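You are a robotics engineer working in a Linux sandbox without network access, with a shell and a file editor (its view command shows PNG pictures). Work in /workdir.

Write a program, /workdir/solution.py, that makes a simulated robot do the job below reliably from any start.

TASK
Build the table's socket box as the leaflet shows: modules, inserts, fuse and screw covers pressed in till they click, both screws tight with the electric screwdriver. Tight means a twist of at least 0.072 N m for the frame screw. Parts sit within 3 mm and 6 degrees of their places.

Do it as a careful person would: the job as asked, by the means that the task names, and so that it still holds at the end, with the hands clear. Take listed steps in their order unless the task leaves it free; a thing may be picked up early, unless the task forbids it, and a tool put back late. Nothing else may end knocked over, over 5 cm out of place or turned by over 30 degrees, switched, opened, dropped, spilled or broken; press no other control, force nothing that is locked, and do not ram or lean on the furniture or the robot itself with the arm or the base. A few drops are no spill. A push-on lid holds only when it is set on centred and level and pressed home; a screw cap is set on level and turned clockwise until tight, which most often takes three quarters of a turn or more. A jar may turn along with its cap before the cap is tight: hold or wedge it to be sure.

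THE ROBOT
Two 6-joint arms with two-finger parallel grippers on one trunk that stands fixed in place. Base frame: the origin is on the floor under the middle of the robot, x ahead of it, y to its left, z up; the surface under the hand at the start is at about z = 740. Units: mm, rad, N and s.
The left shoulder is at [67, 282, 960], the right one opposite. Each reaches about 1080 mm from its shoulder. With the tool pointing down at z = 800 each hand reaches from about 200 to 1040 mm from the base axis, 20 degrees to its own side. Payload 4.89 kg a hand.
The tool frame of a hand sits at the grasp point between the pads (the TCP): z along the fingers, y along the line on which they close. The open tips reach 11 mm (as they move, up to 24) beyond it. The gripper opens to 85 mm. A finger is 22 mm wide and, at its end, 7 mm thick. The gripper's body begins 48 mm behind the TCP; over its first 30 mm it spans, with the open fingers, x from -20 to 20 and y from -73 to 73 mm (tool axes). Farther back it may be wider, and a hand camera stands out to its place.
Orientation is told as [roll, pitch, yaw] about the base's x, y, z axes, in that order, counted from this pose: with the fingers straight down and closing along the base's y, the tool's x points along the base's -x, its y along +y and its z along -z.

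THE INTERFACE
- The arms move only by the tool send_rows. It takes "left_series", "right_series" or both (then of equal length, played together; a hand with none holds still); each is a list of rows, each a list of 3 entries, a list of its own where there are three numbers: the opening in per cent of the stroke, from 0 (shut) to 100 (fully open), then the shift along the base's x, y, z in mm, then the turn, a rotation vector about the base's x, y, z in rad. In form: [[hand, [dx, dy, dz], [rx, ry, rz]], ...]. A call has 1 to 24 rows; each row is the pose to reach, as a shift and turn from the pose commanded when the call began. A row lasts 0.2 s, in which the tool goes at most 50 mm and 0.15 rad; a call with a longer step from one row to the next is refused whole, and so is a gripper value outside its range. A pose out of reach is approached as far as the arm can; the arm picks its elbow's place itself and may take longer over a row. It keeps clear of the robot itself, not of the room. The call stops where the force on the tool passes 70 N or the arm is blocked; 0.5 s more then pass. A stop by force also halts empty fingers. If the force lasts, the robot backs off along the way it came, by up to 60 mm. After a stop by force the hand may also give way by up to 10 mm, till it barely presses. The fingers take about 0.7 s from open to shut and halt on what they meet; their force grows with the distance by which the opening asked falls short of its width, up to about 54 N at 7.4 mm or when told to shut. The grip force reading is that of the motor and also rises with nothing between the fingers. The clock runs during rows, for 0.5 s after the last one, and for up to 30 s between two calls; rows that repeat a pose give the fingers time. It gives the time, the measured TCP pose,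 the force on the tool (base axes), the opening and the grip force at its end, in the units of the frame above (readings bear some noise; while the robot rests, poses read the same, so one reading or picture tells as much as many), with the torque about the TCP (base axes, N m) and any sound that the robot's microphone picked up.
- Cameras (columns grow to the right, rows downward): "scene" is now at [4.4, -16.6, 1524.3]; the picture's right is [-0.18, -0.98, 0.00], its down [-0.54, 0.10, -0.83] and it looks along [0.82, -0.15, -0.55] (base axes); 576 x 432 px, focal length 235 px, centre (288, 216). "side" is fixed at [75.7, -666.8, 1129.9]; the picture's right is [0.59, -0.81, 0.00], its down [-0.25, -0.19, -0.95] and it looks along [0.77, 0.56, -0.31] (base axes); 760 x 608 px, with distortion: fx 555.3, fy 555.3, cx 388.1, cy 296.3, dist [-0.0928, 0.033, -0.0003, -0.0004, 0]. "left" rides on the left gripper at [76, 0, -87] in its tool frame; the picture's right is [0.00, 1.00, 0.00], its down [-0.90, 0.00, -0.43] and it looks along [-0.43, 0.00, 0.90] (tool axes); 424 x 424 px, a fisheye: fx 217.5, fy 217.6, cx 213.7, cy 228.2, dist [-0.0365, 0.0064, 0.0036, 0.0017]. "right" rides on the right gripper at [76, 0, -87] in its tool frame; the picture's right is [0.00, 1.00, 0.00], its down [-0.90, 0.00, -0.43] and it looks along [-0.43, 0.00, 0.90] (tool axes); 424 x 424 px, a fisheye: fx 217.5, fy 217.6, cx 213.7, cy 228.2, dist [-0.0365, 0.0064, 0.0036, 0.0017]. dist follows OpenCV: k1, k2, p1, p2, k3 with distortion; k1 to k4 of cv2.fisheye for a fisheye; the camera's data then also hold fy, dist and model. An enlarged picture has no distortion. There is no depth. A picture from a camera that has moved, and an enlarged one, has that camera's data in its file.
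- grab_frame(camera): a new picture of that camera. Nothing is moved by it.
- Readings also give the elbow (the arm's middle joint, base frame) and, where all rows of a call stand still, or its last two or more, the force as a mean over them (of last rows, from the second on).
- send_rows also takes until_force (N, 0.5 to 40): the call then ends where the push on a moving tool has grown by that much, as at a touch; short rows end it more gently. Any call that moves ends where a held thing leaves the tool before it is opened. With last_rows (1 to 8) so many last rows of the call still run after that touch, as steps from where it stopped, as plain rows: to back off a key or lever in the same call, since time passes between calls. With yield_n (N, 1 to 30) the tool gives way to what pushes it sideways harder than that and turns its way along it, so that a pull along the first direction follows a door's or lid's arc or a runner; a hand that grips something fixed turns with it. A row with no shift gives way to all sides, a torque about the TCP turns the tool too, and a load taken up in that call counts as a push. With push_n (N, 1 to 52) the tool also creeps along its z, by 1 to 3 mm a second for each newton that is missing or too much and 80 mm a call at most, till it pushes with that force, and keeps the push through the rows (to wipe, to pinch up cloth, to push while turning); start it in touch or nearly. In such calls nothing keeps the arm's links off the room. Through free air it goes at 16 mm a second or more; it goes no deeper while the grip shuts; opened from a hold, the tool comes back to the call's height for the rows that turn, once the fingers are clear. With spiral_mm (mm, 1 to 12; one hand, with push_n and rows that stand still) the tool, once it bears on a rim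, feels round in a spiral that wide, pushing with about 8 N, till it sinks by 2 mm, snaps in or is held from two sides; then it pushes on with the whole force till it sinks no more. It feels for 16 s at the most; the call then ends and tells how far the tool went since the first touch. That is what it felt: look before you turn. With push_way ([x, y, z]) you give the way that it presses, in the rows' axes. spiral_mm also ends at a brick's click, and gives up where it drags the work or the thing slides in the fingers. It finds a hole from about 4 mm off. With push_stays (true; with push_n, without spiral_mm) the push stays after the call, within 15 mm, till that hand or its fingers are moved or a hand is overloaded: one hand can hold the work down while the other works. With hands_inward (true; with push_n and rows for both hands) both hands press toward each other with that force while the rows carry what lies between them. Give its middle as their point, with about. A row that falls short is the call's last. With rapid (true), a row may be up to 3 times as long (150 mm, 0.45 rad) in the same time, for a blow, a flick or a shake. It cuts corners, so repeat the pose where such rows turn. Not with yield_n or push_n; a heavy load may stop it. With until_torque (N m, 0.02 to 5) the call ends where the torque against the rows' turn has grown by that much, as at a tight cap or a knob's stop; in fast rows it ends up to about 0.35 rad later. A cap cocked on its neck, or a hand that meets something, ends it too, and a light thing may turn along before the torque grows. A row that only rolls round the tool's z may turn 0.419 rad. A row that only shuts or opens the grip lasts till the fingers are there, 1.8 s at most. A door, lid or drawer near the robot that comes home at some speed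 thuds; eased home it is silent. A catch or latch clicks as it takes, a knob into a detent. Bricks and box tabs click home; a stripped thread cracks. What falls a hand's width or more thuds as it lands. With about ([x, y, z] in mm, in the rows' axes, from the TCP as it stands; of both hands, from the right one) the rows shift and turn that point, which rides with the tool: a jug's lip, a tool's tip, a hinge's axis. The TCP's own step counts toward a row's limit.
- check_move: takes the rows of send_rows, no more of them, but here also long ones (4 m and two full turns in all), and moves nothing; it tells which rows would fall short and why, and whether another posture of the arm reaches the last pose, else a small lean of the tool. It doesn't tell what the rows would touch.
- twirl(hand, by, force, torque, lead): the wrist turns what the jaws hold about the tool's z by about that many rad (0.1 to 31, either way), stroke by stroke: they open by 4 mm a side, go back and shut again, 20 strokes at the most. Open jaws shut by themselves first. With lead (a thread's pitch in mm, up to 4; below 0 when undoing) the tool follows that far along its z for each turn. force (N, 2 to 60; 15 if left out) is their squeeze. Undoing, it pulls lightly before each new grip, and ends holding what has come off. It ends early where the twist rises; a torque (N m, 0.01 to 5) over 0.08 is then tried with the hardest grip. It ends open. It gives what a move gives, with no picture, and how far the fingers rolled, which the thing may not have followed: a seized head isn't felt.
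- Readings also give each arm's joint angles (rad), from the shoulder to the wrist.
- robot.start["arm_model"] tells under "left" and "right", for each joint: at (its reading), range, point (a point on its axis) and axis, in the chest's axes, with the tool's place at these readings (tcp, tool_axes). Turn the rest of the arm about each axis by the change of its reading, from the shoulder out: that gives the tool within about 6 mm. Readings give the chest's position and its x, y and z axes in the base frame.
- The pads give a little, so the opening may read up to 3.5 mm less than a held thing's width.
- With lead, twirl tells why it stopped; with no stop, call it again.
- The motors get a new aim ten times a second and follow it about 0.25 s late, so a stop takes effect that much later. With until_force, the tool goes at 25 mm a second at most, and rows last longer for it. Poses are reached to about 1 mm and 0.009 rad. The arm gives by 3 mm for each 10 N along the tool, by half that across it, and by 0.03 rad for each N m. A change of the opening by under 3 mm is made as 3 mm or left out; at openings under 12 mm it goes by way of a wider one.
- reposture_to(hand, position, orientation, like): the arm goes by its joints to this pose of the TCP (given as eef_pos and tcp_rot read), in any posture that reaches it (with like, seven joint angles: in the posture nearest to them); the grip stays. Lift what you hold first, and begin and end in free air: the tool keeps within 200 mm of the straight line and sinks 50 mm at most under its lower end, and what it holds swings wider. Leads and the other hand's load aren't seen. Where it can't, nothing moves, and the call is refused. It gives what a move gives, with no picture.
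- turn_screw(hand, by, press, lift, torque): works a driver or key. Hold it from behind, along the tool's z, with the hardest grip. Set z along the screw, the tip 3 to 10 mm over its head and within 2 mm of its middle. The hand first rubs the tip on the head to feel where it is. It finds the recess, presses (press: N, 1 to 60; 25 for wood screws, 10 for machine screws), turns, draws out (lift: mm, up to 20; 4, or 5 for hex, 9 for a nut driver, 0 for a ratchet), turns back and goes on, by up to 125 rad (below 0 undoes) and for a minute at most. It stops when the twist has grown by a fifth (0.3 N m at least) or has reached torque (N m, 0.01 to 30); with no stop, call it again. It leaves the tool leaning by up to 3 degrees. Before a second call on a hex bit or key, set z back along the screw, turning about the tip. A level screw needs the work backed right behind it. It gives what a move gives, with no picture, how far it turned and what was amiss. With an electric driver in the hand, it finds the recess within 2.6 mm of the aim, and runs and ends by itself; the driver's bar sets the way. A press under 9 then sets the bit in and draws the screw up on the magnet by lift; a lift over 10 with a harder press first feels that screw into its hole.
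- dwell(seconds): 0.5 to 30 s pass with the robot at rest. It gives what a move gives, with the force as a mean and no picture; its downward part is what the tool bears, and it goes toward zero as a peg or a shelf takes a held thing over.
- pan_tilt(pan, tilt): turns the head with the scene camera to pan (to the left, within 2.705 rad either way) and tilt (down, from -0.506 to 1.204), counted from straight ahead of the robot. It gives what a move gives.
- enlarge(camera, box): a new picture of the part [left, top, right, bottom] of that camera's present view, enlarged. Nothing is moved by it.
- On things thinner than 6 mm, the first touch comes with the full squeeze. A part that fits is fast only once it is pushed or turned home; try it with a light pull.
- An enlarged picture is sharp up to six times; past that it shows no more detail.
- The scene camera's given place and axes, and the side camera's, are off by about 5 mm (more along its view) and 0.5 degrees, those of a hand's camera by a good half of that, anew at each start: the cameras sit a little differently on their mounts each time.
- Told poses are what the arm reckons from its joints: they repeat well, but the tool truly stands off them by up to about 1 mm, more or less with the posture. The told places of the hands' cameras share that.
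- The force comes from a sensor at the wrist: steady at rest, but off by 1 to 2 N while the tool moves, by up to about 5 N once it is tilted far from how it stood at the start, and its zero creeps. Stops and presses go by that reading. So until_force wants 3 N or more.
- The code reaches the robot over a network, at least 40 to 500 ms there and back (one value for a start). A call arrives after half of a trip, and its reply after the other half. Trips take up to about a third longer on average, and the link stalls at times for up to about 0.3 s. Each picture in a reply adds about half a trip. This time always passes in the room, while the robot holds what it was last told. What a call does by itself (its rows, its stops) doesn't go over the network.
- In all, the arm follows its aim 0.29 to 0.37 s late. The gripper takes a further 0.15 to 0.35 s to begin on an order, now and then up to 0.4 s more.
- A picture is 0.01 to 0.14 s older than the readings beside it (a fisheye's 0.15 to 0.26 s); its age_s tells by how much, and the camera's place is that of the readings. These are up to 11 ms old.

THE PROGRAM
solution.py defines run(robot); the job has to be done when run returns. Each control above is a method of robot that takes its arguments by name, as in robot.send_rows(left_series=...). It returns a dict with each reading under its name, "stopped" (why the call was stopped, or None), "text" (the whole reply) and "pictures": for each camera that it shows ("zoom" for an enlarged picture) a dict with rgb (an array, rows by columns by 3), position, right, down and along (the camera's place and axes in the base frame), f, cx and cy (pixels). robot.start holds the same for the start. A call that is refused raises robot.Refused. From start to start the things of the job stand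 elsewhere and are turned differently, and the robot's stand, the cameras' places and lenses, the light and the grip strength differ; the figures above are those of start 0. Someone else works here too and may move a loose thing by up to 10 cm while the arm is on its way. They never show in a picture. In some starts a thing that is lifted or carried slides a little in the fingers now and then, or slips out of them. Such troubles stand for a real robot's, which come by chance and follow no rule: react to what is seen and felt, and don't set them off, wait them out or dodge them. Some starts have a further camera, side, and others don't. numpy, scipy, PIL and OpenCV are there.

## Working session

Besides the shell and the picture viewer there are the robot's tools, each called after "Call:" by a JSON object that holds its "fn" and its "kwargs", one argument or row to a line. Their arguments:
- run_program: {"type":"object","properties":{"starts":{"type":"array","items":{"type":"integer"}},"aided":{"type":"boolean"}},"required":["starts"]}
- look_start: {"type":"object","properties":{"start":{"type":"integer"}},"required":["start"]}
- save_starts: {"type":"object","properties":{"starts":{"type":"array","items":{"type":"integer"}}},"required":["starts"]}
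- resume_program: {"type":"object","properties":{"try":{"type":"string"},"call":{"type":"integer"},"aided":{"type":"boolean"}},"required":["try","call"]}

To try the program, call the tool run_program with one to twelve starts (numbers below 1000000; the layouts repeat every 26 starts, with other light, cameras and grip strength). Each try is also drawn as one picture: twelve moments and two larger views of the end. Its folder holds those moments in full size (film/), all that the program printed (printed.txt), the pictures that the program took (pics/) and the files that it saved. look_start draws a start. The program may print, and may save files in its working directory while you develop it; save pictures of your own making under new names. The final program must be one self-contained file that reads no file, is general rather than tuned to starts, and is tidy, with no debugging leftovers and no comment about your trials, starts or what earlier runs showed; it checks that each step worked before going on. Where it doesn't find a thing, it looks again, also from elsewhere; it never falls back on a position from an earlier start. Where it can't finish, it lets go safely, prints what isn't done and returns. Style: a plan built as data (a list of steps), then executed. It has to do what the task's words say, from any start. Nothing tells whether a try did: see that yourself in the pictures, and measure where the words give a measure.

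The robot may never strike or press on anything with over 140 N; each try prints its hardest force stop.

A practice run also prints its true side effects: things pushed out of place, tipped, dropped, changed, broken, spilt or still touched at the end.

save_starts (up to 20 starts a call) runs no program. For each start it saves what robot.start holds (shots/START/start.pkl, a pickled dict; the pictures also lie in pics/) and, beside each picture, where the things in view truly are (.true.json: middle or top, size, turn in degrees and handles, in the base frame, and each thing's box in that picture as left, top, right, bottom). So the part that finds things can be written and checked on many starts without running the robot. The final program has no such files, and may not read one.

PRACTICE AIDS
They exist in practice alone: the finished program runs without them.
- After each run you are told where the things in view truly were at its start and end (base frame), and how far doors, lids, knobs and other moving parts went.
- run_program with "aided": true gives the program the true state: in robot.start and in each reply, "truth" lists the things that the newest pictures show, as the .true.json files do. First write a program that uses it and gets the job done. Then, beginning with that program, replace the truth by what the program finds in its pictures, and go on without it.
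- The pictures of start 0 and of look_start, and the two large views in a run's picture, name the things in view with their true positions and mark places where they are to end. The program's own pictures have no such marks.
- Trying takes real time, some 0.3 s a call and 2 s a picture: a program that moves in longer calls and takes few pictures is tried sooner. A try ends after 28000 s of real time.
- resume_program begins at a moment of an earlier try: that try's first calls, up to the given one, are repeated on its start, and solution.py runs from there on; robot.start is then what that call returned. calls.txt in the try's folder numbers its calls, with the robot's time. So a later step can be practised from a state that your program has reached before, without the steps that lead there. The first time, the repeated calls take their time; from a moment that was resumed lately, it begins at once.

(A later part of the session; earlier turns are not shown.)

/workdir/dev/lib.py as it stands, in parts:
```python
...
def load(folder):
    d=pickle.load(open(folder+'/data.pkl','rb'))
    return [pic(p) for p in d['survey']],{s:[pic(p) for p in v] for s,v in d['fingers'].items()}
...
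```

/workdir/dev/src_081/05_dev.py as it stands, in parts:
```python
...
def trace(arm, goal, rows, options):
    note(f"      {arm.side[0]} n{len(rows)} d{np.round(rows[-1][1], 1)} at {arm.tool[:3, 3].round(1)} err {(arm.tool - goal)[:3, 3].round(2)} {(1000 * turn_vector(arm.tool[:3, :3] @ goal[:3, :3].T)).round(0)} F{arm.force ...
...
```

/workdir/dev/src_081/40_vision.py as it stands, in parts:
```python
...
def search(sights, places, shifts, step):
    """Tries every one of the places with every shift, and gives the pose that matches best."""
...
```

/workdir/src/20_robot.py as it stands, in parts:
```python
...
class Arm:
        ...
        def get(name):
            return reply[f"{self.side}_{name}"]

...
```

View /workdir/pics/m1.png

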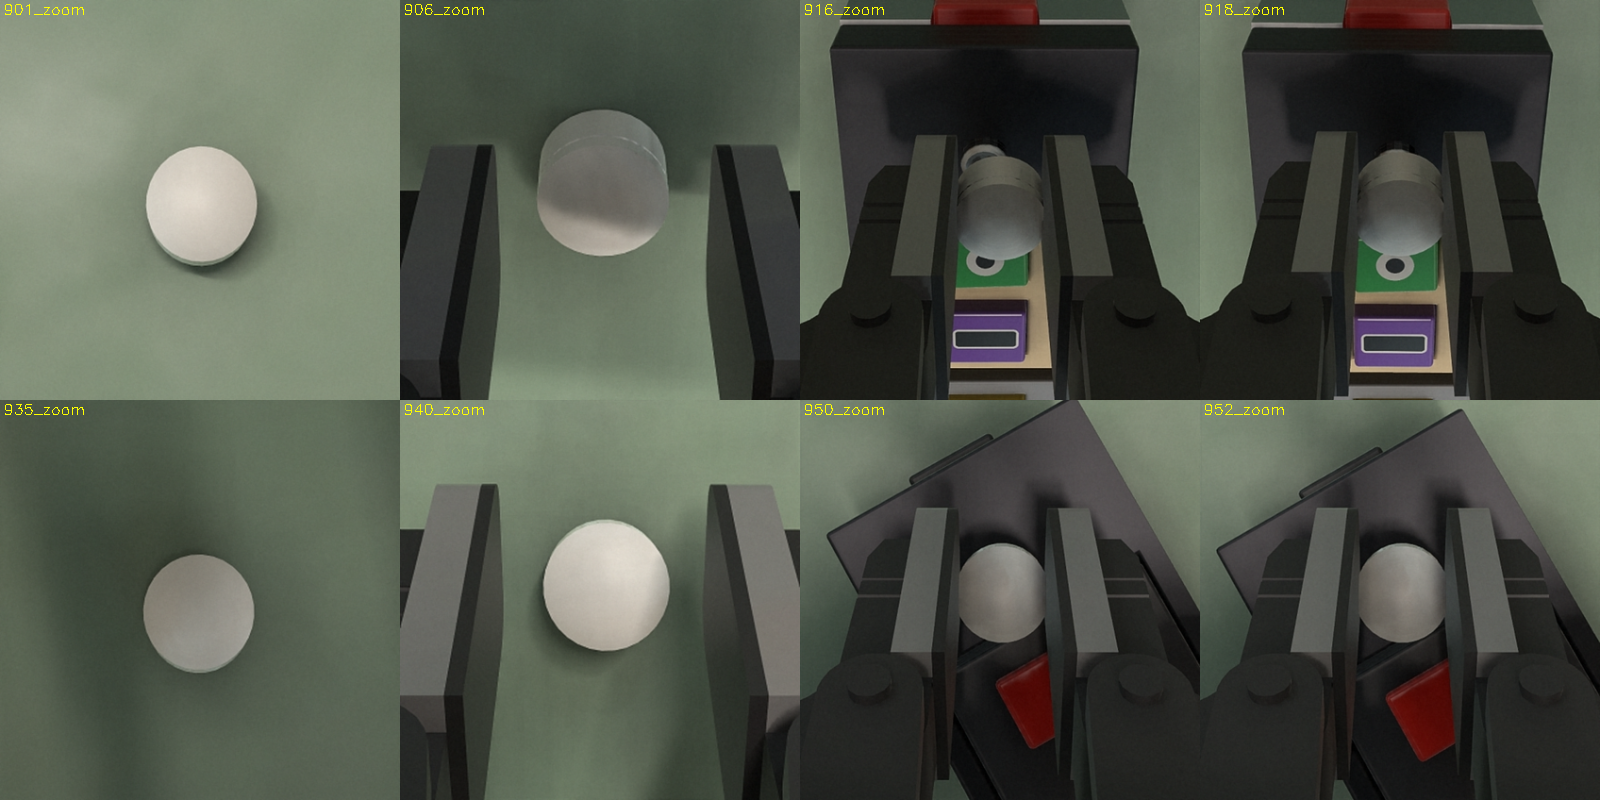

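```bash
cd /workdir; cat > dev/pp.py <<'E'
import sys,glob,cv2,numpy as np,os
run=glob.glob(f'/workdir/runs/{sys.argv[1]}*')[-1]
fs=[glob.glob(f'{run}/pics/{int(n):03d}_*.png')[0] for n in sys.argv[2].split(',')]
size=int(sys.argv[3]) if len(sys.argv)>3 else 400; cols=min(len(fs),1600//size)
M=np.zeros(((len(fs)+cols-1)//cols*size,cols*size,3),'u1')
for k,f in enumerate(fs):
    im=cv2.resize(cv2.imread(f),(size,size),interpolation=cv2.INTER_AREA); cv2.putText(im,os.path.basename(f)[:-4],(3,14),0,0.5,(0,255,255),1)
    M[k//cols*size:(k//cols+1)*size,k%cols*size:(k%cols+1)*size]=im
cv2.imwrite('/workdir/pics/m.png',M)
E
python3 dev/pp.py 081_start116 1001,1003,1013,1022,1049,1052,1055,1058,1062,1067,1077,1079,1095,1147,1156,1158,1173,1233,1250,1327 320; sed -n '885,960p' runs/081_start116/calls.txt | awk '{printf "%s:%s:%s ", $1,$2,$4}'
```

```text
885:1983.9:send_rows 886:1986.2:send_rows 887:1986.5:enlarge 888:1988.4:send_rows 889:1988.7:enlarge 890:1990.6:send_rows 891:1992.9:send_rows 892:1994.8:send_rows 893:2002.8:send_rows 894:2004.7:send_rows 895:2006.7:send_rows 896:2008.6:send_rows 897:2010.1:send_rows 898:2011.8:send_rows 899:2013.3:send_rows 900:2018.4:send_rows 901:2020.0:send_rows 902:2024.1:send_rows 903:2026.7:send_rows 904:2028.9:send_rows 905:2030.8:send_rows 906:2032.7:send_rows 907:2034.6:send_rows 908:2036.6:send_rows 909:2037.9:send_rows 910:2039.2:send_rows 911:2040.5:send_rows 912:2041.8:send_rows 913:2043.1:send_rows 914:2045.4:send_rows 915:2046.7:send_rows 916:2048.0:send_rows 917:2049.7:send_rows 918:2051.6:send_rows 919:2055.2:send_rows 920:2057.9:send_rows 921:2058.2:enlarge 922:2060.4:send_rows 923:2060.7:enlarge 924:2062.9:send_rows 925:2063.1:enlarge 926:2065.1:send_rows 927:2065.4:enlarge 928:2067.6:send_rows 929:2067.9:enlarge 930:2070.1:send_rows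 931:2070.4:enlarge 932:2072.6:send_rows 933:2076.0:send_rows 934:2078.8:send_rows 935:2079.1:enlarge 936:2081.3:send_rows 937:2081.5:enlarge 938:2083.8:send_rows 939:2084.0:enlarge 940:2086.1:send_rows 941:2086.3:enlarge 942:2088.5:send_rows 943:2088.8:enlarge 944:2091.0:send_rows 945:2091.3:enlarge 946:2101.0:send_rows 947:2104.7:send_rows 948:2106.3:send_rows 949:2106.6:enlarge 950:2108.6:send_rows 951:2111.5:send_rows 952:2113.2:send_rows 953:2114.9:send_rows 954:2116.3:send_rows 955:2118.0:send_rows 956:2121.7:send_rows 957:2124.2:send_rows 958:2124.5:enlarge 959:2126.7:send_rows 960:2126.9:enlarge 
```

View /workdir/pics/m.png

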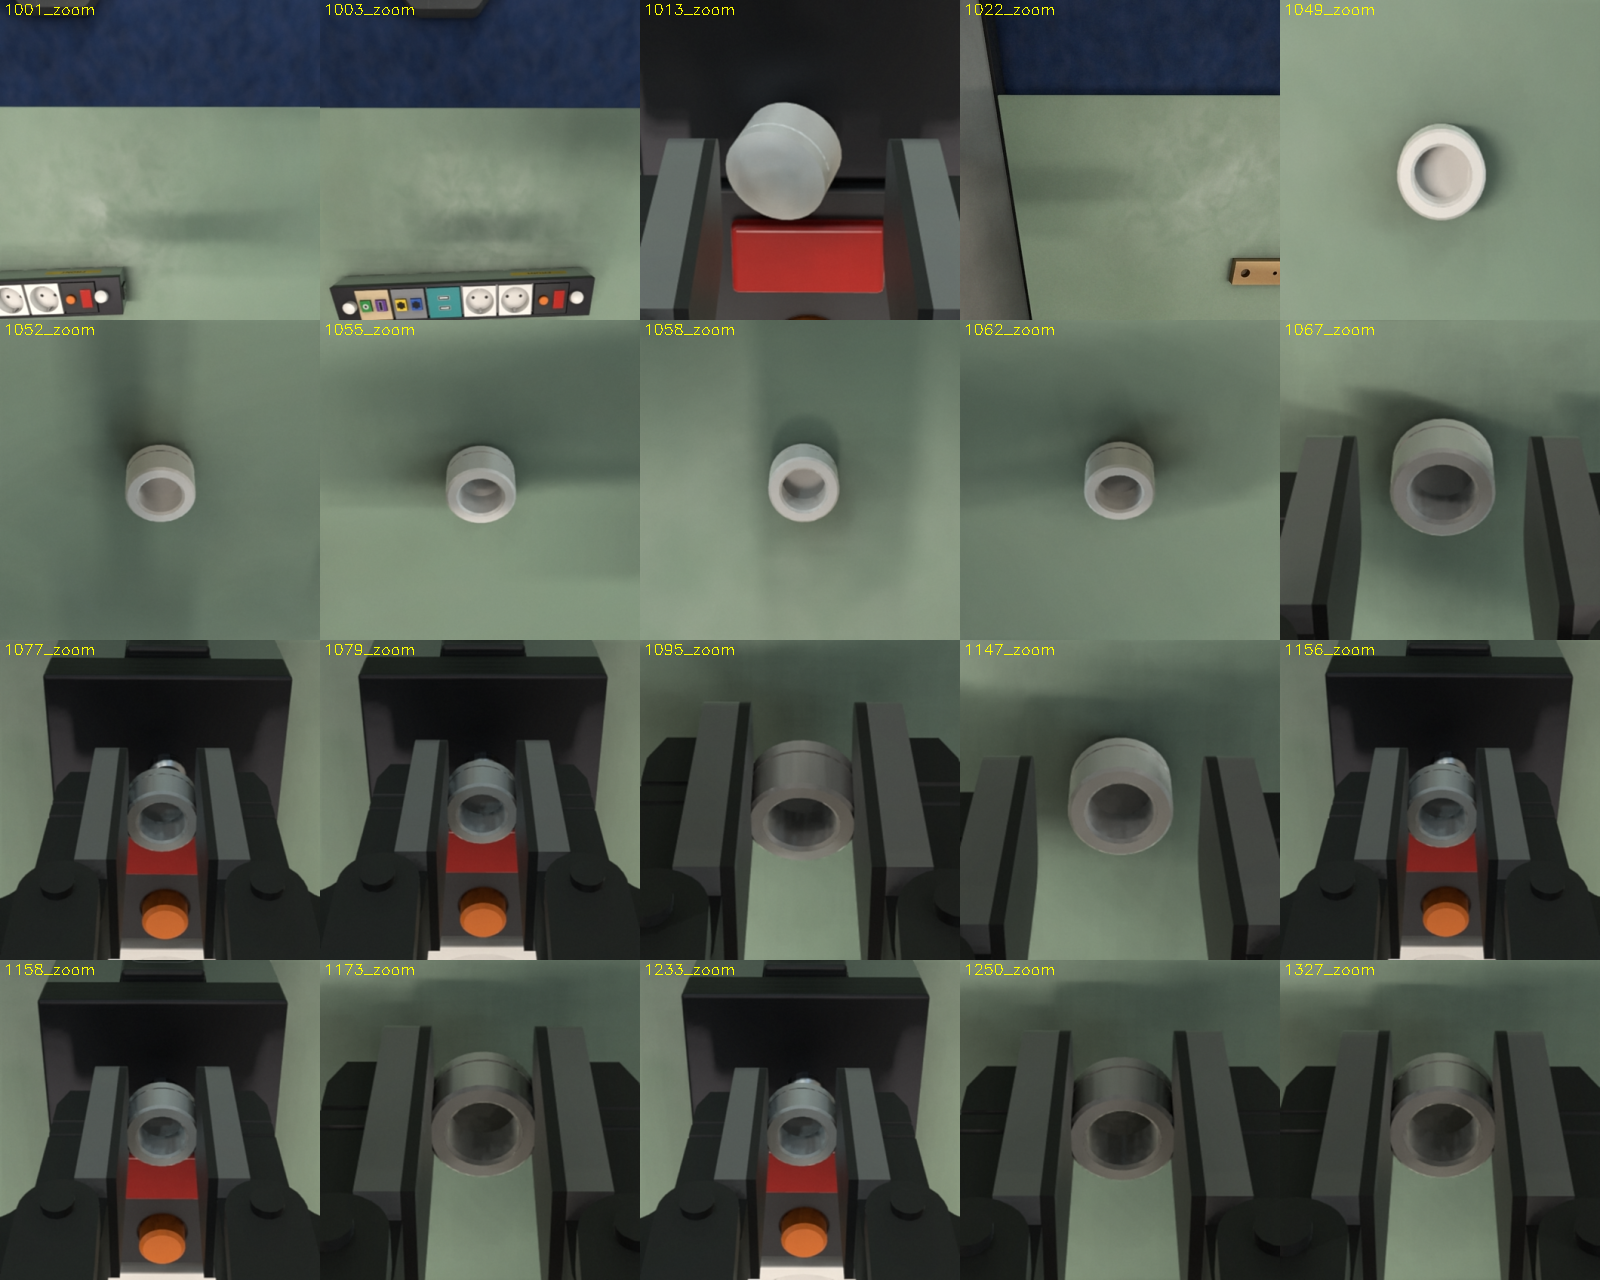

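```bash
cd /workdir; python3 - <<'E'
import glob,re
rows=[]
for f in sorted(glob.glob('/workdir/runs/080_start*/trace.txt')+glob.glob('/workdir/runs/075_start*/trace.txt')):
    t=[l.rstrip() for l in open(f) if not l.startswith('      ')]
    on=False; cur=None
    for l in t:
        if l.startswith('ck'): on='cover' in l
        if not on: continue
        if re.match(r'cover \d: ',l): cur=[f.split('/')[-2][-6:],l[9:]]; rows.append(cur)
        elif cur is None: continue
        elif ' held ' in l: cur.append('h'+re.sub(r' +',' ',l.split('true-est')[-1]))
        elif l.startswith('  in:'): cur.append('in '+l.split('sunk')[1].split('of')[0].strip())
        elif l.startswith('  push hard'): cur.append('H'+l.split()[2]+l.split()[4]+('*' if 'snap' in l else ''))
        elif l.startswith('  push'): cur.append('p'+l.split()[1]+l.split()[3]+('*' if 'snap' in l else ''))
        elif l.startswith('  press'): cur.append('P'+re.search(r'at (\S+) N (\S+)',l).expand(r'\1:\2')+('*' if 'snap' in l else ''))
for r in rows:
    hs=[x for x in r if x.startswith('h ')]
    print(r[0],r[1],hs[-1] if hs else '',' '.join(x for x in r[2:] if not x.startswith('h ')))
E
```

```text
tart86 l w16 15>15 c0.9 h [0.6 0.9 0.1] tilt 0/0 in -0.8 p0:-0.8 p3:3.1* P20:-0.3
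tart86 r w16 0>0 c0.5 h #139 held 0.81 [-0.3 -0. -0.3] 0.0 in -0.3 p0:-0.2 p3:3.2* P20:-0.1
tart87 r w16 0>0 c0.5 h #164 held 0.70 [ 0. 0. -0.1] -0.0 in 1.1 p0:1.3 p3:1.2 p6:1.2 H20:2.5* P20:0.7
tart87 l w16 15>15 c0.9 h [ -0.3 -1.8 -22.3] tilt 0/0 in 3.0 H20:3.3 H30:3.4 H40:4.4* P20:-1.8
tart89 l w16 15>15 c0.9 h #121 held 0.83 [ 0.1 -0. -0.1] 0.0 in 0.9 p0:0.9 p3:4.0 H20:4.2 H30:4.4 H40:4.9* P20:-1.5
tart89 r w16 0>0 c0.5 h [ -0.3 -0.3 -20.4] tilt 0/0 in -0.0 p0:-0.0 p3:2.6 H20:2.9 H30:3.1 H40:4.4* P20:-0.5
tart90 r w16 0>0 c0.5 h [ -0.3 -0.4 -19.9] tilt 0/0 in -1.2 p0:-1.2 p3:1.5 p3:1.4 p6:1.4 H20:2.0 H30:3.2* P20:0.4
tart90 r w16 30>30 c1.8 h #142 held 0.92 [ 0. 0. -0.1] 0.0 in 3.0 H20:3.2 H30:3.4 H40:4.3* P20:-1.5
tart91 r w16 0>0 c0.5 h #136 held 0.71 [ 0.1 0. -0.1] 0.0 in 1.1 p0:1.2 p3:1.1 p6:1.3 H20:1.5 H30:1.7 H40:3.4* P20:0.6
tart91 l w16 0>0 c0.5 h [ -1.1 -0.5 -20.4] tilt 0/0 in 1.6 p0:1.8 H20:2.0 H30:2.0 H40:4.4* P20:-0.1
tart92 r w16 0>0 c0.5 h [ -0.2 -1.4 -19.1] tilt 0/0 in -0.3 p0:-0.3 p3:2.4 H20:2.8 H30:3.3 H40:5.5* P20:0.1
tart92 r w16 15>15 c0.9 h #177 held 0.81 [ 0.1 -0.1 -0.1] 0.0 in 1.2 p0:1.3 p3:1.3 p6:1.4 H20:1.5 H30:1.7 H40:4.6* P52:1.0*
tart93 l w16 0>0 c0.5 h #131 held 0.67 [ 0.1 -0.1 0. ] 0.0 in -1.7 p0:-1.7 p3:-1.7 p6:1.3 p6:1.0 H20:1.2 H30:2.4* P20:0.5
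tart93 r w16 -15>-15 c1.1 h [ 0.2 1.4 -20.2] tilt 0/0 in 2.0 H20:3.1* P20:-0.1
tart94 r w16 15>15 c0.9 h [ -1.2 -1.3 -21.7] tilt 0/0 in 0.5 p0:0.5 p3:3.2 H20:3.7 H30:4.5* P20:-1.6
tart94 r w16 0>0 c0.5 h #139 held 0.84 [-0.7 -0.1 -0.5] -0.0 in -1.2 p0:-1.2 p3:1.2 p3:1.4 p6:1.2 H20:1.5 H30:1.7 H40:2.2 P30:0.9*
tart95 r w16 0>0 c0.5 h [ 0.6 0.7 -21.7] tilt 0/0 in -0.1 p0:-0.1 p3:3.6* P20:-0.6
tart95 l w16 0>0 c0.6 h #149 held 0.62 [-0. 0. 0.] 0.0 in -2.0 p0:-2.0 p3:0.6 p3:0.6 p6:0.3
tart95 l w16 0>0 c0.5 h #154 held 0.82 [ 0.1 -0. -0.1] -0.0 in -1.1 p0:-1.0 p3:1.5 p3:1.6 p6:1.6 H20:1.9 H30:2.1 H40:4.2* P20:0.9
tart96 l w16 15>15 c0.9 h #138 held 0.83 [ 0.1 -0. -0.1] 0.0 in 0.1 p0:0.2 p3:2.7 H20:3.0 H30:4.8* P20:-1.3
tart96 r w16 0>0 c0.5 h #146 held 0.67 [ 0. 0. -0.] 0.0 in -2.1 p0:-2.1 p3:0.3 p3:0.3 p6:0.1
tart96 r w16 0>0 c0.5 h #153 held 0.69 [ 0.1 0. -0.1] 0.8 in -2.6 p0:-2.6 p3:0.1 p3:-0.0 p6:0.1
tart96 r w16 0>0 c0.5 h #160 held 0.71 [ 0. 0. -0.1] 0.0 in -2.3 p0:-2.3 p3:0.1 p3:0.0 p6:0.3
tart96 r w16 0>0 c0.5 h [ 0.5 0.3 -19.9] tilt 0/0 in 1.1 p0:1.2 p3:1.3 p6:1.2 H20:1.4 H30:3.2* P20:1.1
tart97 r w16 0>0 c0.5 h #140 held 0.77 [ 0. 0. -0.1] 0.0 in 2.1 H20:3.2* P20:-0.3
tart97 l w16 30>30 c1.4 h #148 held 0.79 [-0. -0. 0.1] -0.0 in -0.0 p0:0.0 p3:0.1 p6:0.1
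tart97 l w16 0>0 c0.5 h [ 1.1 -0.5 -19.3] tilt 0/0 in 1.2 p0:1.3 p3:1.5 p6:1.3 H20:1.7 H30:2.9* P20:0.7
art100 r w16 0>0 c0.5 h [ -0.4 -1.1 -21. ] tilt 0/0 in -1.9 p0:0.1 p3:2.8 H20:3.7* P20:-1.3
art100 l w16 30>30 c1.4 h #187 held 0.95 [ 0. 0.1 -0.1] 0.0 in 3.1 H20:4.2* P20:-1.2
art101 r w16 0>0 c0.5 h [ -0.6 -0.1 -20.1] tilt 0/0 in -0.8 p0:-0.0 p3:2.4 H20:2.7 H30:3.0 H40:5.9 P30:-0.6*
art101 r w16 30>30 c2.1 h #148 held 0.89 [ 0. 0. -0.1] 0.0 in 2.7 H20:3.0 H30:3.9* P20:-0.8
art102 r w16 0>0 c0.5 h [ 0.5 -0.5 -19.8] tilt 0/0 in -0.8 p0:-0.0 p3:4.0* P20:-1.0
art102 r w16 30>30 c1.7 h #139 held 0.92 [-0.7 -0. -0.6] 0.0 in 3.4 H20:3.8 H30:4.5* P20:-1.2
art103 r w16 30>30 c1.4 h [ -0.4 0.3 -19.8] tilt 0/0 in 2.5 H20:2.8 H30:2.7 H40:4.6 P30:1.4*
art103 r w16 0>0 c0.5 h #153 held 0.67 [-0.3 -0.1 -0.3] 0.9 in 2.0 H20:3.0* P20:-0.2
art104 r w16 0>0 c0.6 h #157 held 0.71 [ 0. -0. -0.1] 0.0 in 1.5 p0:1.7 H20:1.8 H30:2.0 H40:3.4* P20:0.5*
art104 r w16 15>15 c0.9 h [ 0.3 -1.4 -21.6] tilt 0/0 in -0.3 p0:0.1 p3:2.7 H20:4.0* P20:-0.9
art105 r w16 15>15 c0.9 h #123 held 0.87 [ 0.1 -0. -0.1] 0.0 in -0.6 p0:-0.0 p3:3.6* P20:-0.6
art105 l w16 30>30 c1.5 h [ 1.2 -2. -22.1] tilt 0/0 in -0.0 p0:2.4 H20:3.5* P20:-0.4
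art106 r w16 0>0 c0.5 h #130 held 0.72 [ 0.1 -0. -0.1] -0.0 in 1.2 p0:1.3 p3:1.3 p6:1.2 H20:1.6 H30:1.7 H40:5.0* P20:0.0
art106 r w16 15>15 c0.8 h [ -0. -0.3 -20.2] tilt 0/0 in 1.8 H20:2.1 H30:2.2 H40:5.1* P20:-0.4
art107 r w16 0>0 c0.5 h [ 0.6 0.5 -20.6] tilt 0/0 in 1.3 p0:1.5 p3:1.0 p6:1.2 H20:1.6 H30:1.6 H40:2.5* P20:-0.5*
art107 r w16 0>0 c2.3 via [ 734. -120.] z1 h #197 held 0.65 [-0.2 0. -0.2] 0.0 
art107 l w16 0>0 c0.5 h #202 held 0.72 [-0. 0. -0.1] 0.0 in -1.0 p0:-0.0 p3:3.8* P20:-1.1
art108 r w16 0>0 c0.5 h #134 held 0.81 [-0.1 -0. -0.1] 0.0 in 2.0 H20:2.2 H30:3.4* P20:-0.1
art108 r w16 15>15 c0.9 h [ 1.4 -1.2 -21.1] tilt 0/0 in 0.3 p0:0.4 p3:3.3 H20:3.7 H30:4.0* P20:-1.3*
art109 r w16 0>0 c0.5 h [ 0.9 1.1 -20.5] tilt 0/0 in -0.2 p0:-0.0 p3:2.8 H20:3.9* P20:-0.1
art109 r w16 15>15 c0.9 h #148 held 0.86 [0.4 0. 0.3] 0.0 in -1.3 p0:0.1 p3:2.9 H20:3.2 H30:4.1* P20:-1.4
tart98 r w16 0>0 c0.5 h #147 held 0.75 [ 0. 0. -0.1] -0.0 in 2.3 H20:2.6 H30:2.6 H40:3.5* P20:0.0*
tart98 r w16 15>15 c0.9 h [ -0.6 0.4 -20.6] tilt 0/0 in 1.7 H20:1.9 H30:2.0 H40:3.8* P20:0.3
tart99 r w16 0>0 c0.5 h [ 0.4 -0.4 -19.6] tilt 0/0 in -1.2 p0:0.0 p3:2.8 H20:4.2* P20:-1.1
tart99 l w16 30>30 c1.4 h #145 held 0.88 [ 0.1 -0. 0. ] 0.0 in 2.1 H20:2.4 H30:3.8* P20:-0.8
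```

```bash
cd /workdir; show(){ awk -v n="$2" '/^ck .* fit in the cover/{c++} c==n' runs/$1/trace.txt | sed -n '/  in: touched/,/  press /p' | sed "s/stopped in row.*hand): //; s/the force on the tool changed.*//; s/, 'push_way': \[0, 0, -1\]//" | cut -c1-175; echo; }; show 075_start92 2; show 080_start98 1; show 080_start101 1
```

```text
  in: touched True sunk 1.2 of 4.6 force [ 2. -1.  0.] 
      r n5 d[0. 0. 0.] at [810.7 135.1 819.7] err [ 0.2 -0.1 -0.1] [ 2. -4.  1.] F[ 0. -2.  8.] w16.0 {'push_n': 8}  
  push 0: sunk 1.3 moved [ 0.2 -0.1 -0.1]  
      r n5 d[0. 0. 0.] at [810.1 134.  819.7] err [-0.6 -1.1  0. ] [ 10. -11.  -6.] F[ 3.  0. -1.] w16.0 {'push_n': 8, 'spiral_mm': 3} it sank and bears again, or is held from
  push 3: sunk 1.3 moved [-0.6 -1.1  0. ]  it sank and bears again, or i 
      r n5 d[0. 0. 0.] at [810.5 136.  819.6] err [ 0.4  2.  -0.1] [ -5.  19. -19.] F[-9.  1.  8.] w16.0 {'push_n': 8, 'spiral_mm': 6}  
  push 6: sunk 1.4 moved [ 0.4  2.  -0.1]  
      r n5 d[0. 0. 0.] at [810.6 136.1 819.5] err [ 0.1  0.1 -0.1] [ 2. -1.  1.] F[-12.  -0.  19.] w16.0 {'push_n': 20}  
  push hard 20: sunk 1.5 [-12.   -0.4  19.3] 
      r n5 d[0. 0. 0.] at [810.7 136.1 819.3] err [ 0.1  0.  -0.2] [ 1. -2. -1.] F[-15.  -2.  31.] w16.0 {'push_n': 30}  
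  push hard 30: sunk 1.7 [-15.2  -2.1  30.7] 
      r n5 d[0. 0. 0.] at [810.8 136.6 816.4] err [ 0.1  0.5 -2.9] [ 0.  0. -0.] F[-17.  -3.  39.] w16.0 {'push_n': 40}  ['heard: snap']
  push hard 40: sunk 4.6 [-17.2  -3.3  39.1] heard: snap
      r n5 d[0. 0. 0.] at [811.  136.6 816.4] err [0.2 0.  0. ] [-1.  2. -0.] F[-7.  1.  4.] w16.0 {'push_n': 3}  
      r n1 d[0. 0. 0.] at [810.5 136.7 817.1] err [-0.5  0.1  0.7] [-0. -0.  0.] F[ 2. -1. -2.] w24.8   ['heard: pop']
      r n3 d[ 0.   0.  17.9] at [814.5 134.5 832.9] err [ 3.75 -2.15 -1.78] [-0. -0.  0.] F[ 2. -1. -2.] w24.8   
      r n2 d[-3.8  2.2  1.8] at [810.5 136.4 834.6] err [-0.25 -0.25 -0.08] [-0. -0.  0.] F[ 2. -2. -2.] w24.8   
      l n1 d[0. 0. 0.] at [ 460.3  449.7 1050.3] err [ 0.28 -0.32  0.25] [ 2.  2. -3.] F[-0.  0.  0.] w0.0   
      r n20 d[-350.6 -586.5  215.4] at [ 459.2 -449.8 1049.4] err [-0.8  0.2 -0.6] [ 9. -5. -2.] F[ 2. -1. -2.] w24.8   
      l n11 d[ 298.2 -267.4 -186.1] at [758.1 182.4 863.8] err [-0.2  -0.16 -0.23] [ 0. -1. -4.] F[-1.  1.  0.] w0.0   
      l n4 d[ 52.2 -46.8 -32.5] at [810.5 135.7 831.4] err [ 0.01 -0.06 -0.07] [ 3.  2. -0.] F[-0.  1.  0.] w0.0 {'until_force': 9}  
      l n11 d[  0.    0.  -13.7] at [810.1 135.6 827. ] err [-0.4  -0.15  9.24] [ 2.  1. -0.] F[-1.  1.  2.] w0.0 {'until_force': 4.0} 
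      l n5 d[0. 0. 0.] at [810.6 136.  826.2] err [ 0.5  0.4 -0.8] [ 0. -3. -0.] F[-6.  2. 21.] w0.0 {'push_n': 20}  
      l n5 d[0. 0. 0.] at [810.8 136.  825.8] err [ 0.2  0.  -0.4] [ 0.  0. -0.] F[-8.  3. 31.] w0.0 {'push_n': 30}  ['heard: snap']
      l n5 d[0. 0. 0.] at [810.9 136.  825.7] err [ 0.1  0.  -0.1] [-0. -0.  0.] F[-11.   4.  40.] w0.0 {'push_n': 40}  
      l n5 d[0. 0. 0.] at [810.2 135.8 824.8] err [-0.7 -0.2 -0.9] [-0.  0.  0.] F[-18.   5.  52.] w0.0 {'push_n': 52}  
  press left lean 0: first 3.2, at 52 N 1.0 [-18.   5.  52.] heard: snap

  in: touched True sunk 2.3 of 4.6 force [-2. -1.  2.] 
      r n5 d[0. 0. 0.] at [ 793.7 -163.1  818.6] err [ 0.3  0.1 -0.3] [ 0. -2. -0.] F[-7. -3. 20.] w16.0 {'push_n': 20}  
  push hard 20: sunk 2.6 [-6.8 -2.6 20.3] 
      r n5 d[0. 0. 0.] at [ 793.7 -163.1  818.6] err [0. 0. 0.] [ 0. -0. -0.] F[-9. -3. 30.] w16.0 {'push_n': 30}  
  push hard 30: sunk 2.6 [-9.4 -2.9 29.9] 
      r n5 d[0. 0. 0.] at [ 794.  -163.   817.7] err [ 0.3  0.1 -0.9] [ 3. -1.  2.] F[-12.  -4.  39.] w16.0 {'push_n': 40}  ['heard: snap']
  push hard 40: sunk 3.5 [-11.6  -4.   39.3] heard: snap
      r n5 d[0. 0. 0.] at [ 793.9 -163.   817.8] err [-0.1  0.   0.1] [-2. -2. -2.] F[ 2. -0.  2.] w16.0 {'push_n': 3}  
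      r n1 d[0. 0. 0.] at [ 794.  -162.9  816.9] err [ 0.1  0.1 -0.9] [-0.  9.  0.] F[-1. -0. -0.] w24.8   ['heard: pop']
      r n3 d[ 0.   0.  19.5] at [ 793.2 -163.1  836.6] err [-0.75 -0.15 -0.25] [-0.  4.  0.] F[-1. -1. -1.] w24.8   
      r n1 d[0. 0. 0.] at [ 793.3 -163.1  836.6] err [-0.4  -0.1  -0.16] [-0.  3.  0.] F[-1. -1. -1.] w0.0   
      r n1 d[ 0.4  3.9 -3.2] at [ 794.1 -159.9  833.4] err [ 0.07 -0.74 -0.08] [-4.  2. -1.] F[-2. -1. -0.] w0.0   
      r n1 d[-0.   0.1  0. ] at [ 793.8 -159.3  833.2] err [-0.23 -0.14 -0.28] [-4.  2. -1.] F[-2. -1. -1.] w0.0 {'until_force': 9}  
      r n11 d[  0.    0.  -13.7] at [ 794.4 -159.2  827. ] err [ 0.41 -0.02  7.27] [-3.  1. -1.] F[-2. -0.  1.] w0.0 {'until_force': 4.0} 
      r n5 d[0. 0. 0.] at [ 794.6 -159.3  825.8] err [ 0.2 -0.1 -1.2] [-1. -5.  0.] F[-4. -2. 20.] w0.0 {'push_n': 20}  ['heard: snap']
  press right lean 0: first 1.2, at 20 N 0.0 [-4. -2. 20.] heard: snap

  in: touched True sunk -0.8 of 4.2 force [1. 1. 0.] 
      r n5 d[0. 0. 0.] at [827.2 -24.3 821.5] err [0. 0. 0.] [ 0. -0.  0.] F[-1.  0.  8.] w16.0 {'push_n': 8}  
  push 0: sunk -0.0 moved [0. 0. 0.]  
      r n5 d[0. 0. 0.] at [826.8 -25.1 819. ] err [-0.4 -0.8 -2.5] [ 17. -20.   7.] F[ 2.  3. -0.] w16.0 {'push_n': 8, 'spiral_mm': 3} it sank and bears again, or is held from
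  push 3: sunk 2.4 moved [-0.4 -0.8 -2.5]  it sank and bears again, or i 
      r n5 d[0. 0. 0.] at [827.2 -25.  818.7] err [ 0.4  0.1 -0.3] [ 2. -2.  2.] F[-4. -0. 21.] w16.0 {'push_n': 20}  
  push hard 20: sunk 2.7 [-4.  -0.5 20.8] 
      r n5 d[0. 0. 0.] at [827.3 -25.3 818.4] err [ 0.1 -0.3 -0.3] [ 0. -2. -0.] F[-7. -2. 30.] w16.0 {'push_n': 30}  
  push hard 30: sunk 3.0 [-6.8 -1.5 29.6] 
      r n5 d[0. 0. 0.] at [827.1 -25.3 815.5] err [-0.2  0.  -2.9] [ 4. -5. -1.] F[-8.  0. 37.] w16.0 {'push_n': 40}  
  push hard 40: sunk 5.9 [-7.5  0.4 37. ] 
      r n5 d[0. 0. 0.] at [827.1 -25.4 815.8] err [ 0.  -0.1  0.3] [-6.  7. -1.] F[-0.  2.  4.] w16.0 {'push_n': 3}  
      r n1 d[0. 0. 0.] at [827.  -25.4 815.8] err [-0.1  0.   0. ] [-0.  0. -0.] F[ 0.  2. -0.] w23.9   
      r n3 d[ 0.   0.  19.4] at [826.7 -25.4 833.3] err [-0.35  0.   -1.95] [-0.  0. -0.] F[ 0.  2. -1.] w23.9   
      r n1 d[0. 0. 0.] at [826.7 -25.4 833.3] err [-0.23  0.   -1.3 ] [-0.  0. -0.] F[ 0.  2. -1.] w0.0   
      r n1 d[ 0.1  5.  -0.3] at [826.5 -21.2 832.6] err [-0.43 -0.79 -1.37] [-4.  3. -2.] F[ 0.  2. -1.] w0.0   
      r n1 d[0.1 0.2 0.3] at [826.5 -21.1 832.5] err [-0.43 -0.69 -1.47] [-2.  4. -2.] F[ 0.  2. -1.] w0.0 {'until_force': 9}  
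      r n11 d[  0.    0.  -13.7] at [826.7 -20.2 826.9] err [-0.16  0.33  6.87] [-2.  3. -1.] F[0. 2. 0.] w0.0 {'until_force': 4.0} 
      r n5 d[0. 0. 0.] at [827.2 -19.8 826.3] err [ 0.5  0.4 -0.6] [ 1. -4.  0.] F[-4. -1. 20.] w0.0 {'push_n': 20}  
      r n5 d[0. 0. 0.] at [827.1 -19.9 825.7] err [-0.1 -0.1 -0.6] [ 1. -2.  0.] F[-8.  0. 30.] w0.0 {'push_n': 30}  ['heard: snap']
  press right lean 0: first 0.6, at 30 N -0.6 [-8.  0. 30.] heard: snap
```

```bash
cd /workdir; python3 - <<'E'
import json,glob
for f in sorted(glob.glob('/workdir/shots/*/pics/*.true.json')):
    t=json.load(open(f)); things=t if isinstance(t,list) else t.get('things',t)
    c=[x for x in things if 'cover' in x['name']]
    if c: print(f,c[0]); break
E
sed -n 1,25p src/05_dev.py; sed -n 37,71p src/05_dev.py
```

```text
/workdir/shots/18/pics/000_left.true.json {'name': 'screw cover', 'centre': [706.0, -254.0, 745.0], 'size': [16.0, 16.0, 11.0], 'yaw': -10.0, 'tilt': 0, 'foot_top_z': [740.0, 751.0], 'box': [14, 217, 19, 224]}
VERBOSE = 1
DEBUG = []
def note(text, level=1):
    if level <= VERBOSE: print(text)
def describe(m):
    def lean(t): return round(math.degrees(math.acos(min(1,-t[2,2])))*(1 if t[2,0]>=0 else -1))
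    return f"{m.side[0]} w{m.grasp.widths:.0f} {lean(m.source@m.grasp.tools)}>{lean(m.target@m.grasp.tools)} c{m.cost:.1f}"+("" if m.arrives else f" via {m.target[:2,3].round(0)} z{m.target[2,2]:.0f}")
SHOTS = []
def shot(label, view, shape, guess, place):
    import pickle
    p = view.picture
    im = cv2.resize((255 * (p.rgb / 255.) ** 0.75).astype('u1'), None, fx=1.5, fy=1.5, interpolation=cv2.INTER_CUBIC)
    pts, ac, w = view.outline(shape, place)
    for q, ww in zip(p.project(pts), w):
        cv2.circle(im, tuple(np.round(((q + .5) * 1.5 - .5) * 8).astype(int)), 7, (255, 255, 0) if ww > 0.5 else (0, 255, 255), -1, cv2.LINE_AA, 3)
    im = np.ascontiguousarray(im[::-1, ::-1]); n = len(SHOTS); SHOTS.append(label)
    cv2.putText(im, f'{n} {label}', (4, 22), 0, 0.75, (0, 255, 255), 2)
    cv2.imwrite(f'd{n:03d}.jpg', im[:, :, ::-1], [cv2.IMWRITE_JPEG_QUALITY, 85])
    pickle.dump(dict(label=label, picture=dict(rgb=p.rgb, place=p.place, f=p.f, centre=p.centre, tool=p.tool, opening=p.opening, table=p.table),
                     blockers=(view.blockers.poses, view.blockers.halves), edges=shape.edges.astype('f4'), spots=shape.spots.astype('f4'), colours=shape.colours,
                     boxes=(shape.boxes.poses, shape.boxes.halves), guess=guess, place=place), open(f'd{n:03d}.pkl', 'wb'))
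    return n
def note(text, level=1):
    open('trace.txt', 'a').write(text + '\n')
    if level <= VERBOSE: print(text)
TRUTH = {}
def checkpoint(b, label):
    import pickle
    n = b.arms['left'].robot.n
    st = dict(things={k: (None if t.base is None else getattr(t.base, 'name', None) or t.base.side, t.seat) for k, t in b.things.items()},
              arms={s: {k: (v.name if k == 'held' and v else v) for k, v in a.__dict__.items() if k != 'robot'} for s, a in b.arms.items()},
              on_table=b.top.on_table, n=n, head=dict(b.head.whole.__dict__), flags={k: {f: v for f, v in t.__dict__.items() if f not in ('kind', 'base', 'seat')} for k, t in b.things.items()})
    pickle.dump(st, open(f'ck{n}.pkl', 'wb')); note(f'ck {n} {label}', 2)
def restore(robot, run, n):
    import pickle, glob
    st = pickle.load(open(glob.glob(f"/workdir/runs/{run}/ck{n}.pkl")[-1], 'rb'))
    robot = Counting(robot, n)
    b = Bench.__new__(Bench); b.things = {k: Thing(k) for k in THINGS}; b.arms = {}
    for s, d in st['arms'].items():
        a = b.arms[s] = Arm.__new__(Arm); a.__dict__.update(d); a.robot = robot; a.heard = ''; a.torque = getattr(a, 'torque', np.zeros(3)); a.held = a.held and b.things[a.held]
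    for k, (base, seat) in st['things'].items():
        b[k].base, b[k].seat = base and (b.things.get(base) or b.arms[base]), seat
    for k, f in st.get('flags', {}).items(): b[k].__dict__.update(f)
    import re
    lay = int(re.search(r'start(\d+)', run).group(1))
    b.head = Head.__new__(Head); b.head.robot = robot
    if 'head' in st: b.head.whole = st['head']
    else:
        lens = pickle.load(open(f'/workdir/shots/{lay}/start.pkl', 'rb'))['pictures']['scene']
        b.head.whole = Picture(np.asarray(lens["rgb"]), camera_place(lens), lens["f"], np.array([lens["cx"], lens["cy"]]))
    if isinstance(b.head.whole, dict): b.head.whole = Picture(**b.head.whole)
    b.top = TopView.__new__(TopView); b.top.on_table = st['on_table']
    return b
def true_of(arm, thing, place):
    ts = arm.robot.last.get('truth') or []
    ts = [t for t in ts if 'centre' in t]
    if not ts: return ''
    t = min(ts, key=lambda t: np.linalg.norm(np.array(t['centre']) - place[:3, 3]))
    d = np.array(t['centre']) - place[:3, 3]
    return f"true-est {d.round(1)} tilt {t.get('tilt')}/{np.degrees(np.arccos(np.clip(place[2, 2], -1, 1))):.0f}" if np.linalg.norm(d) < 25 else ''
```

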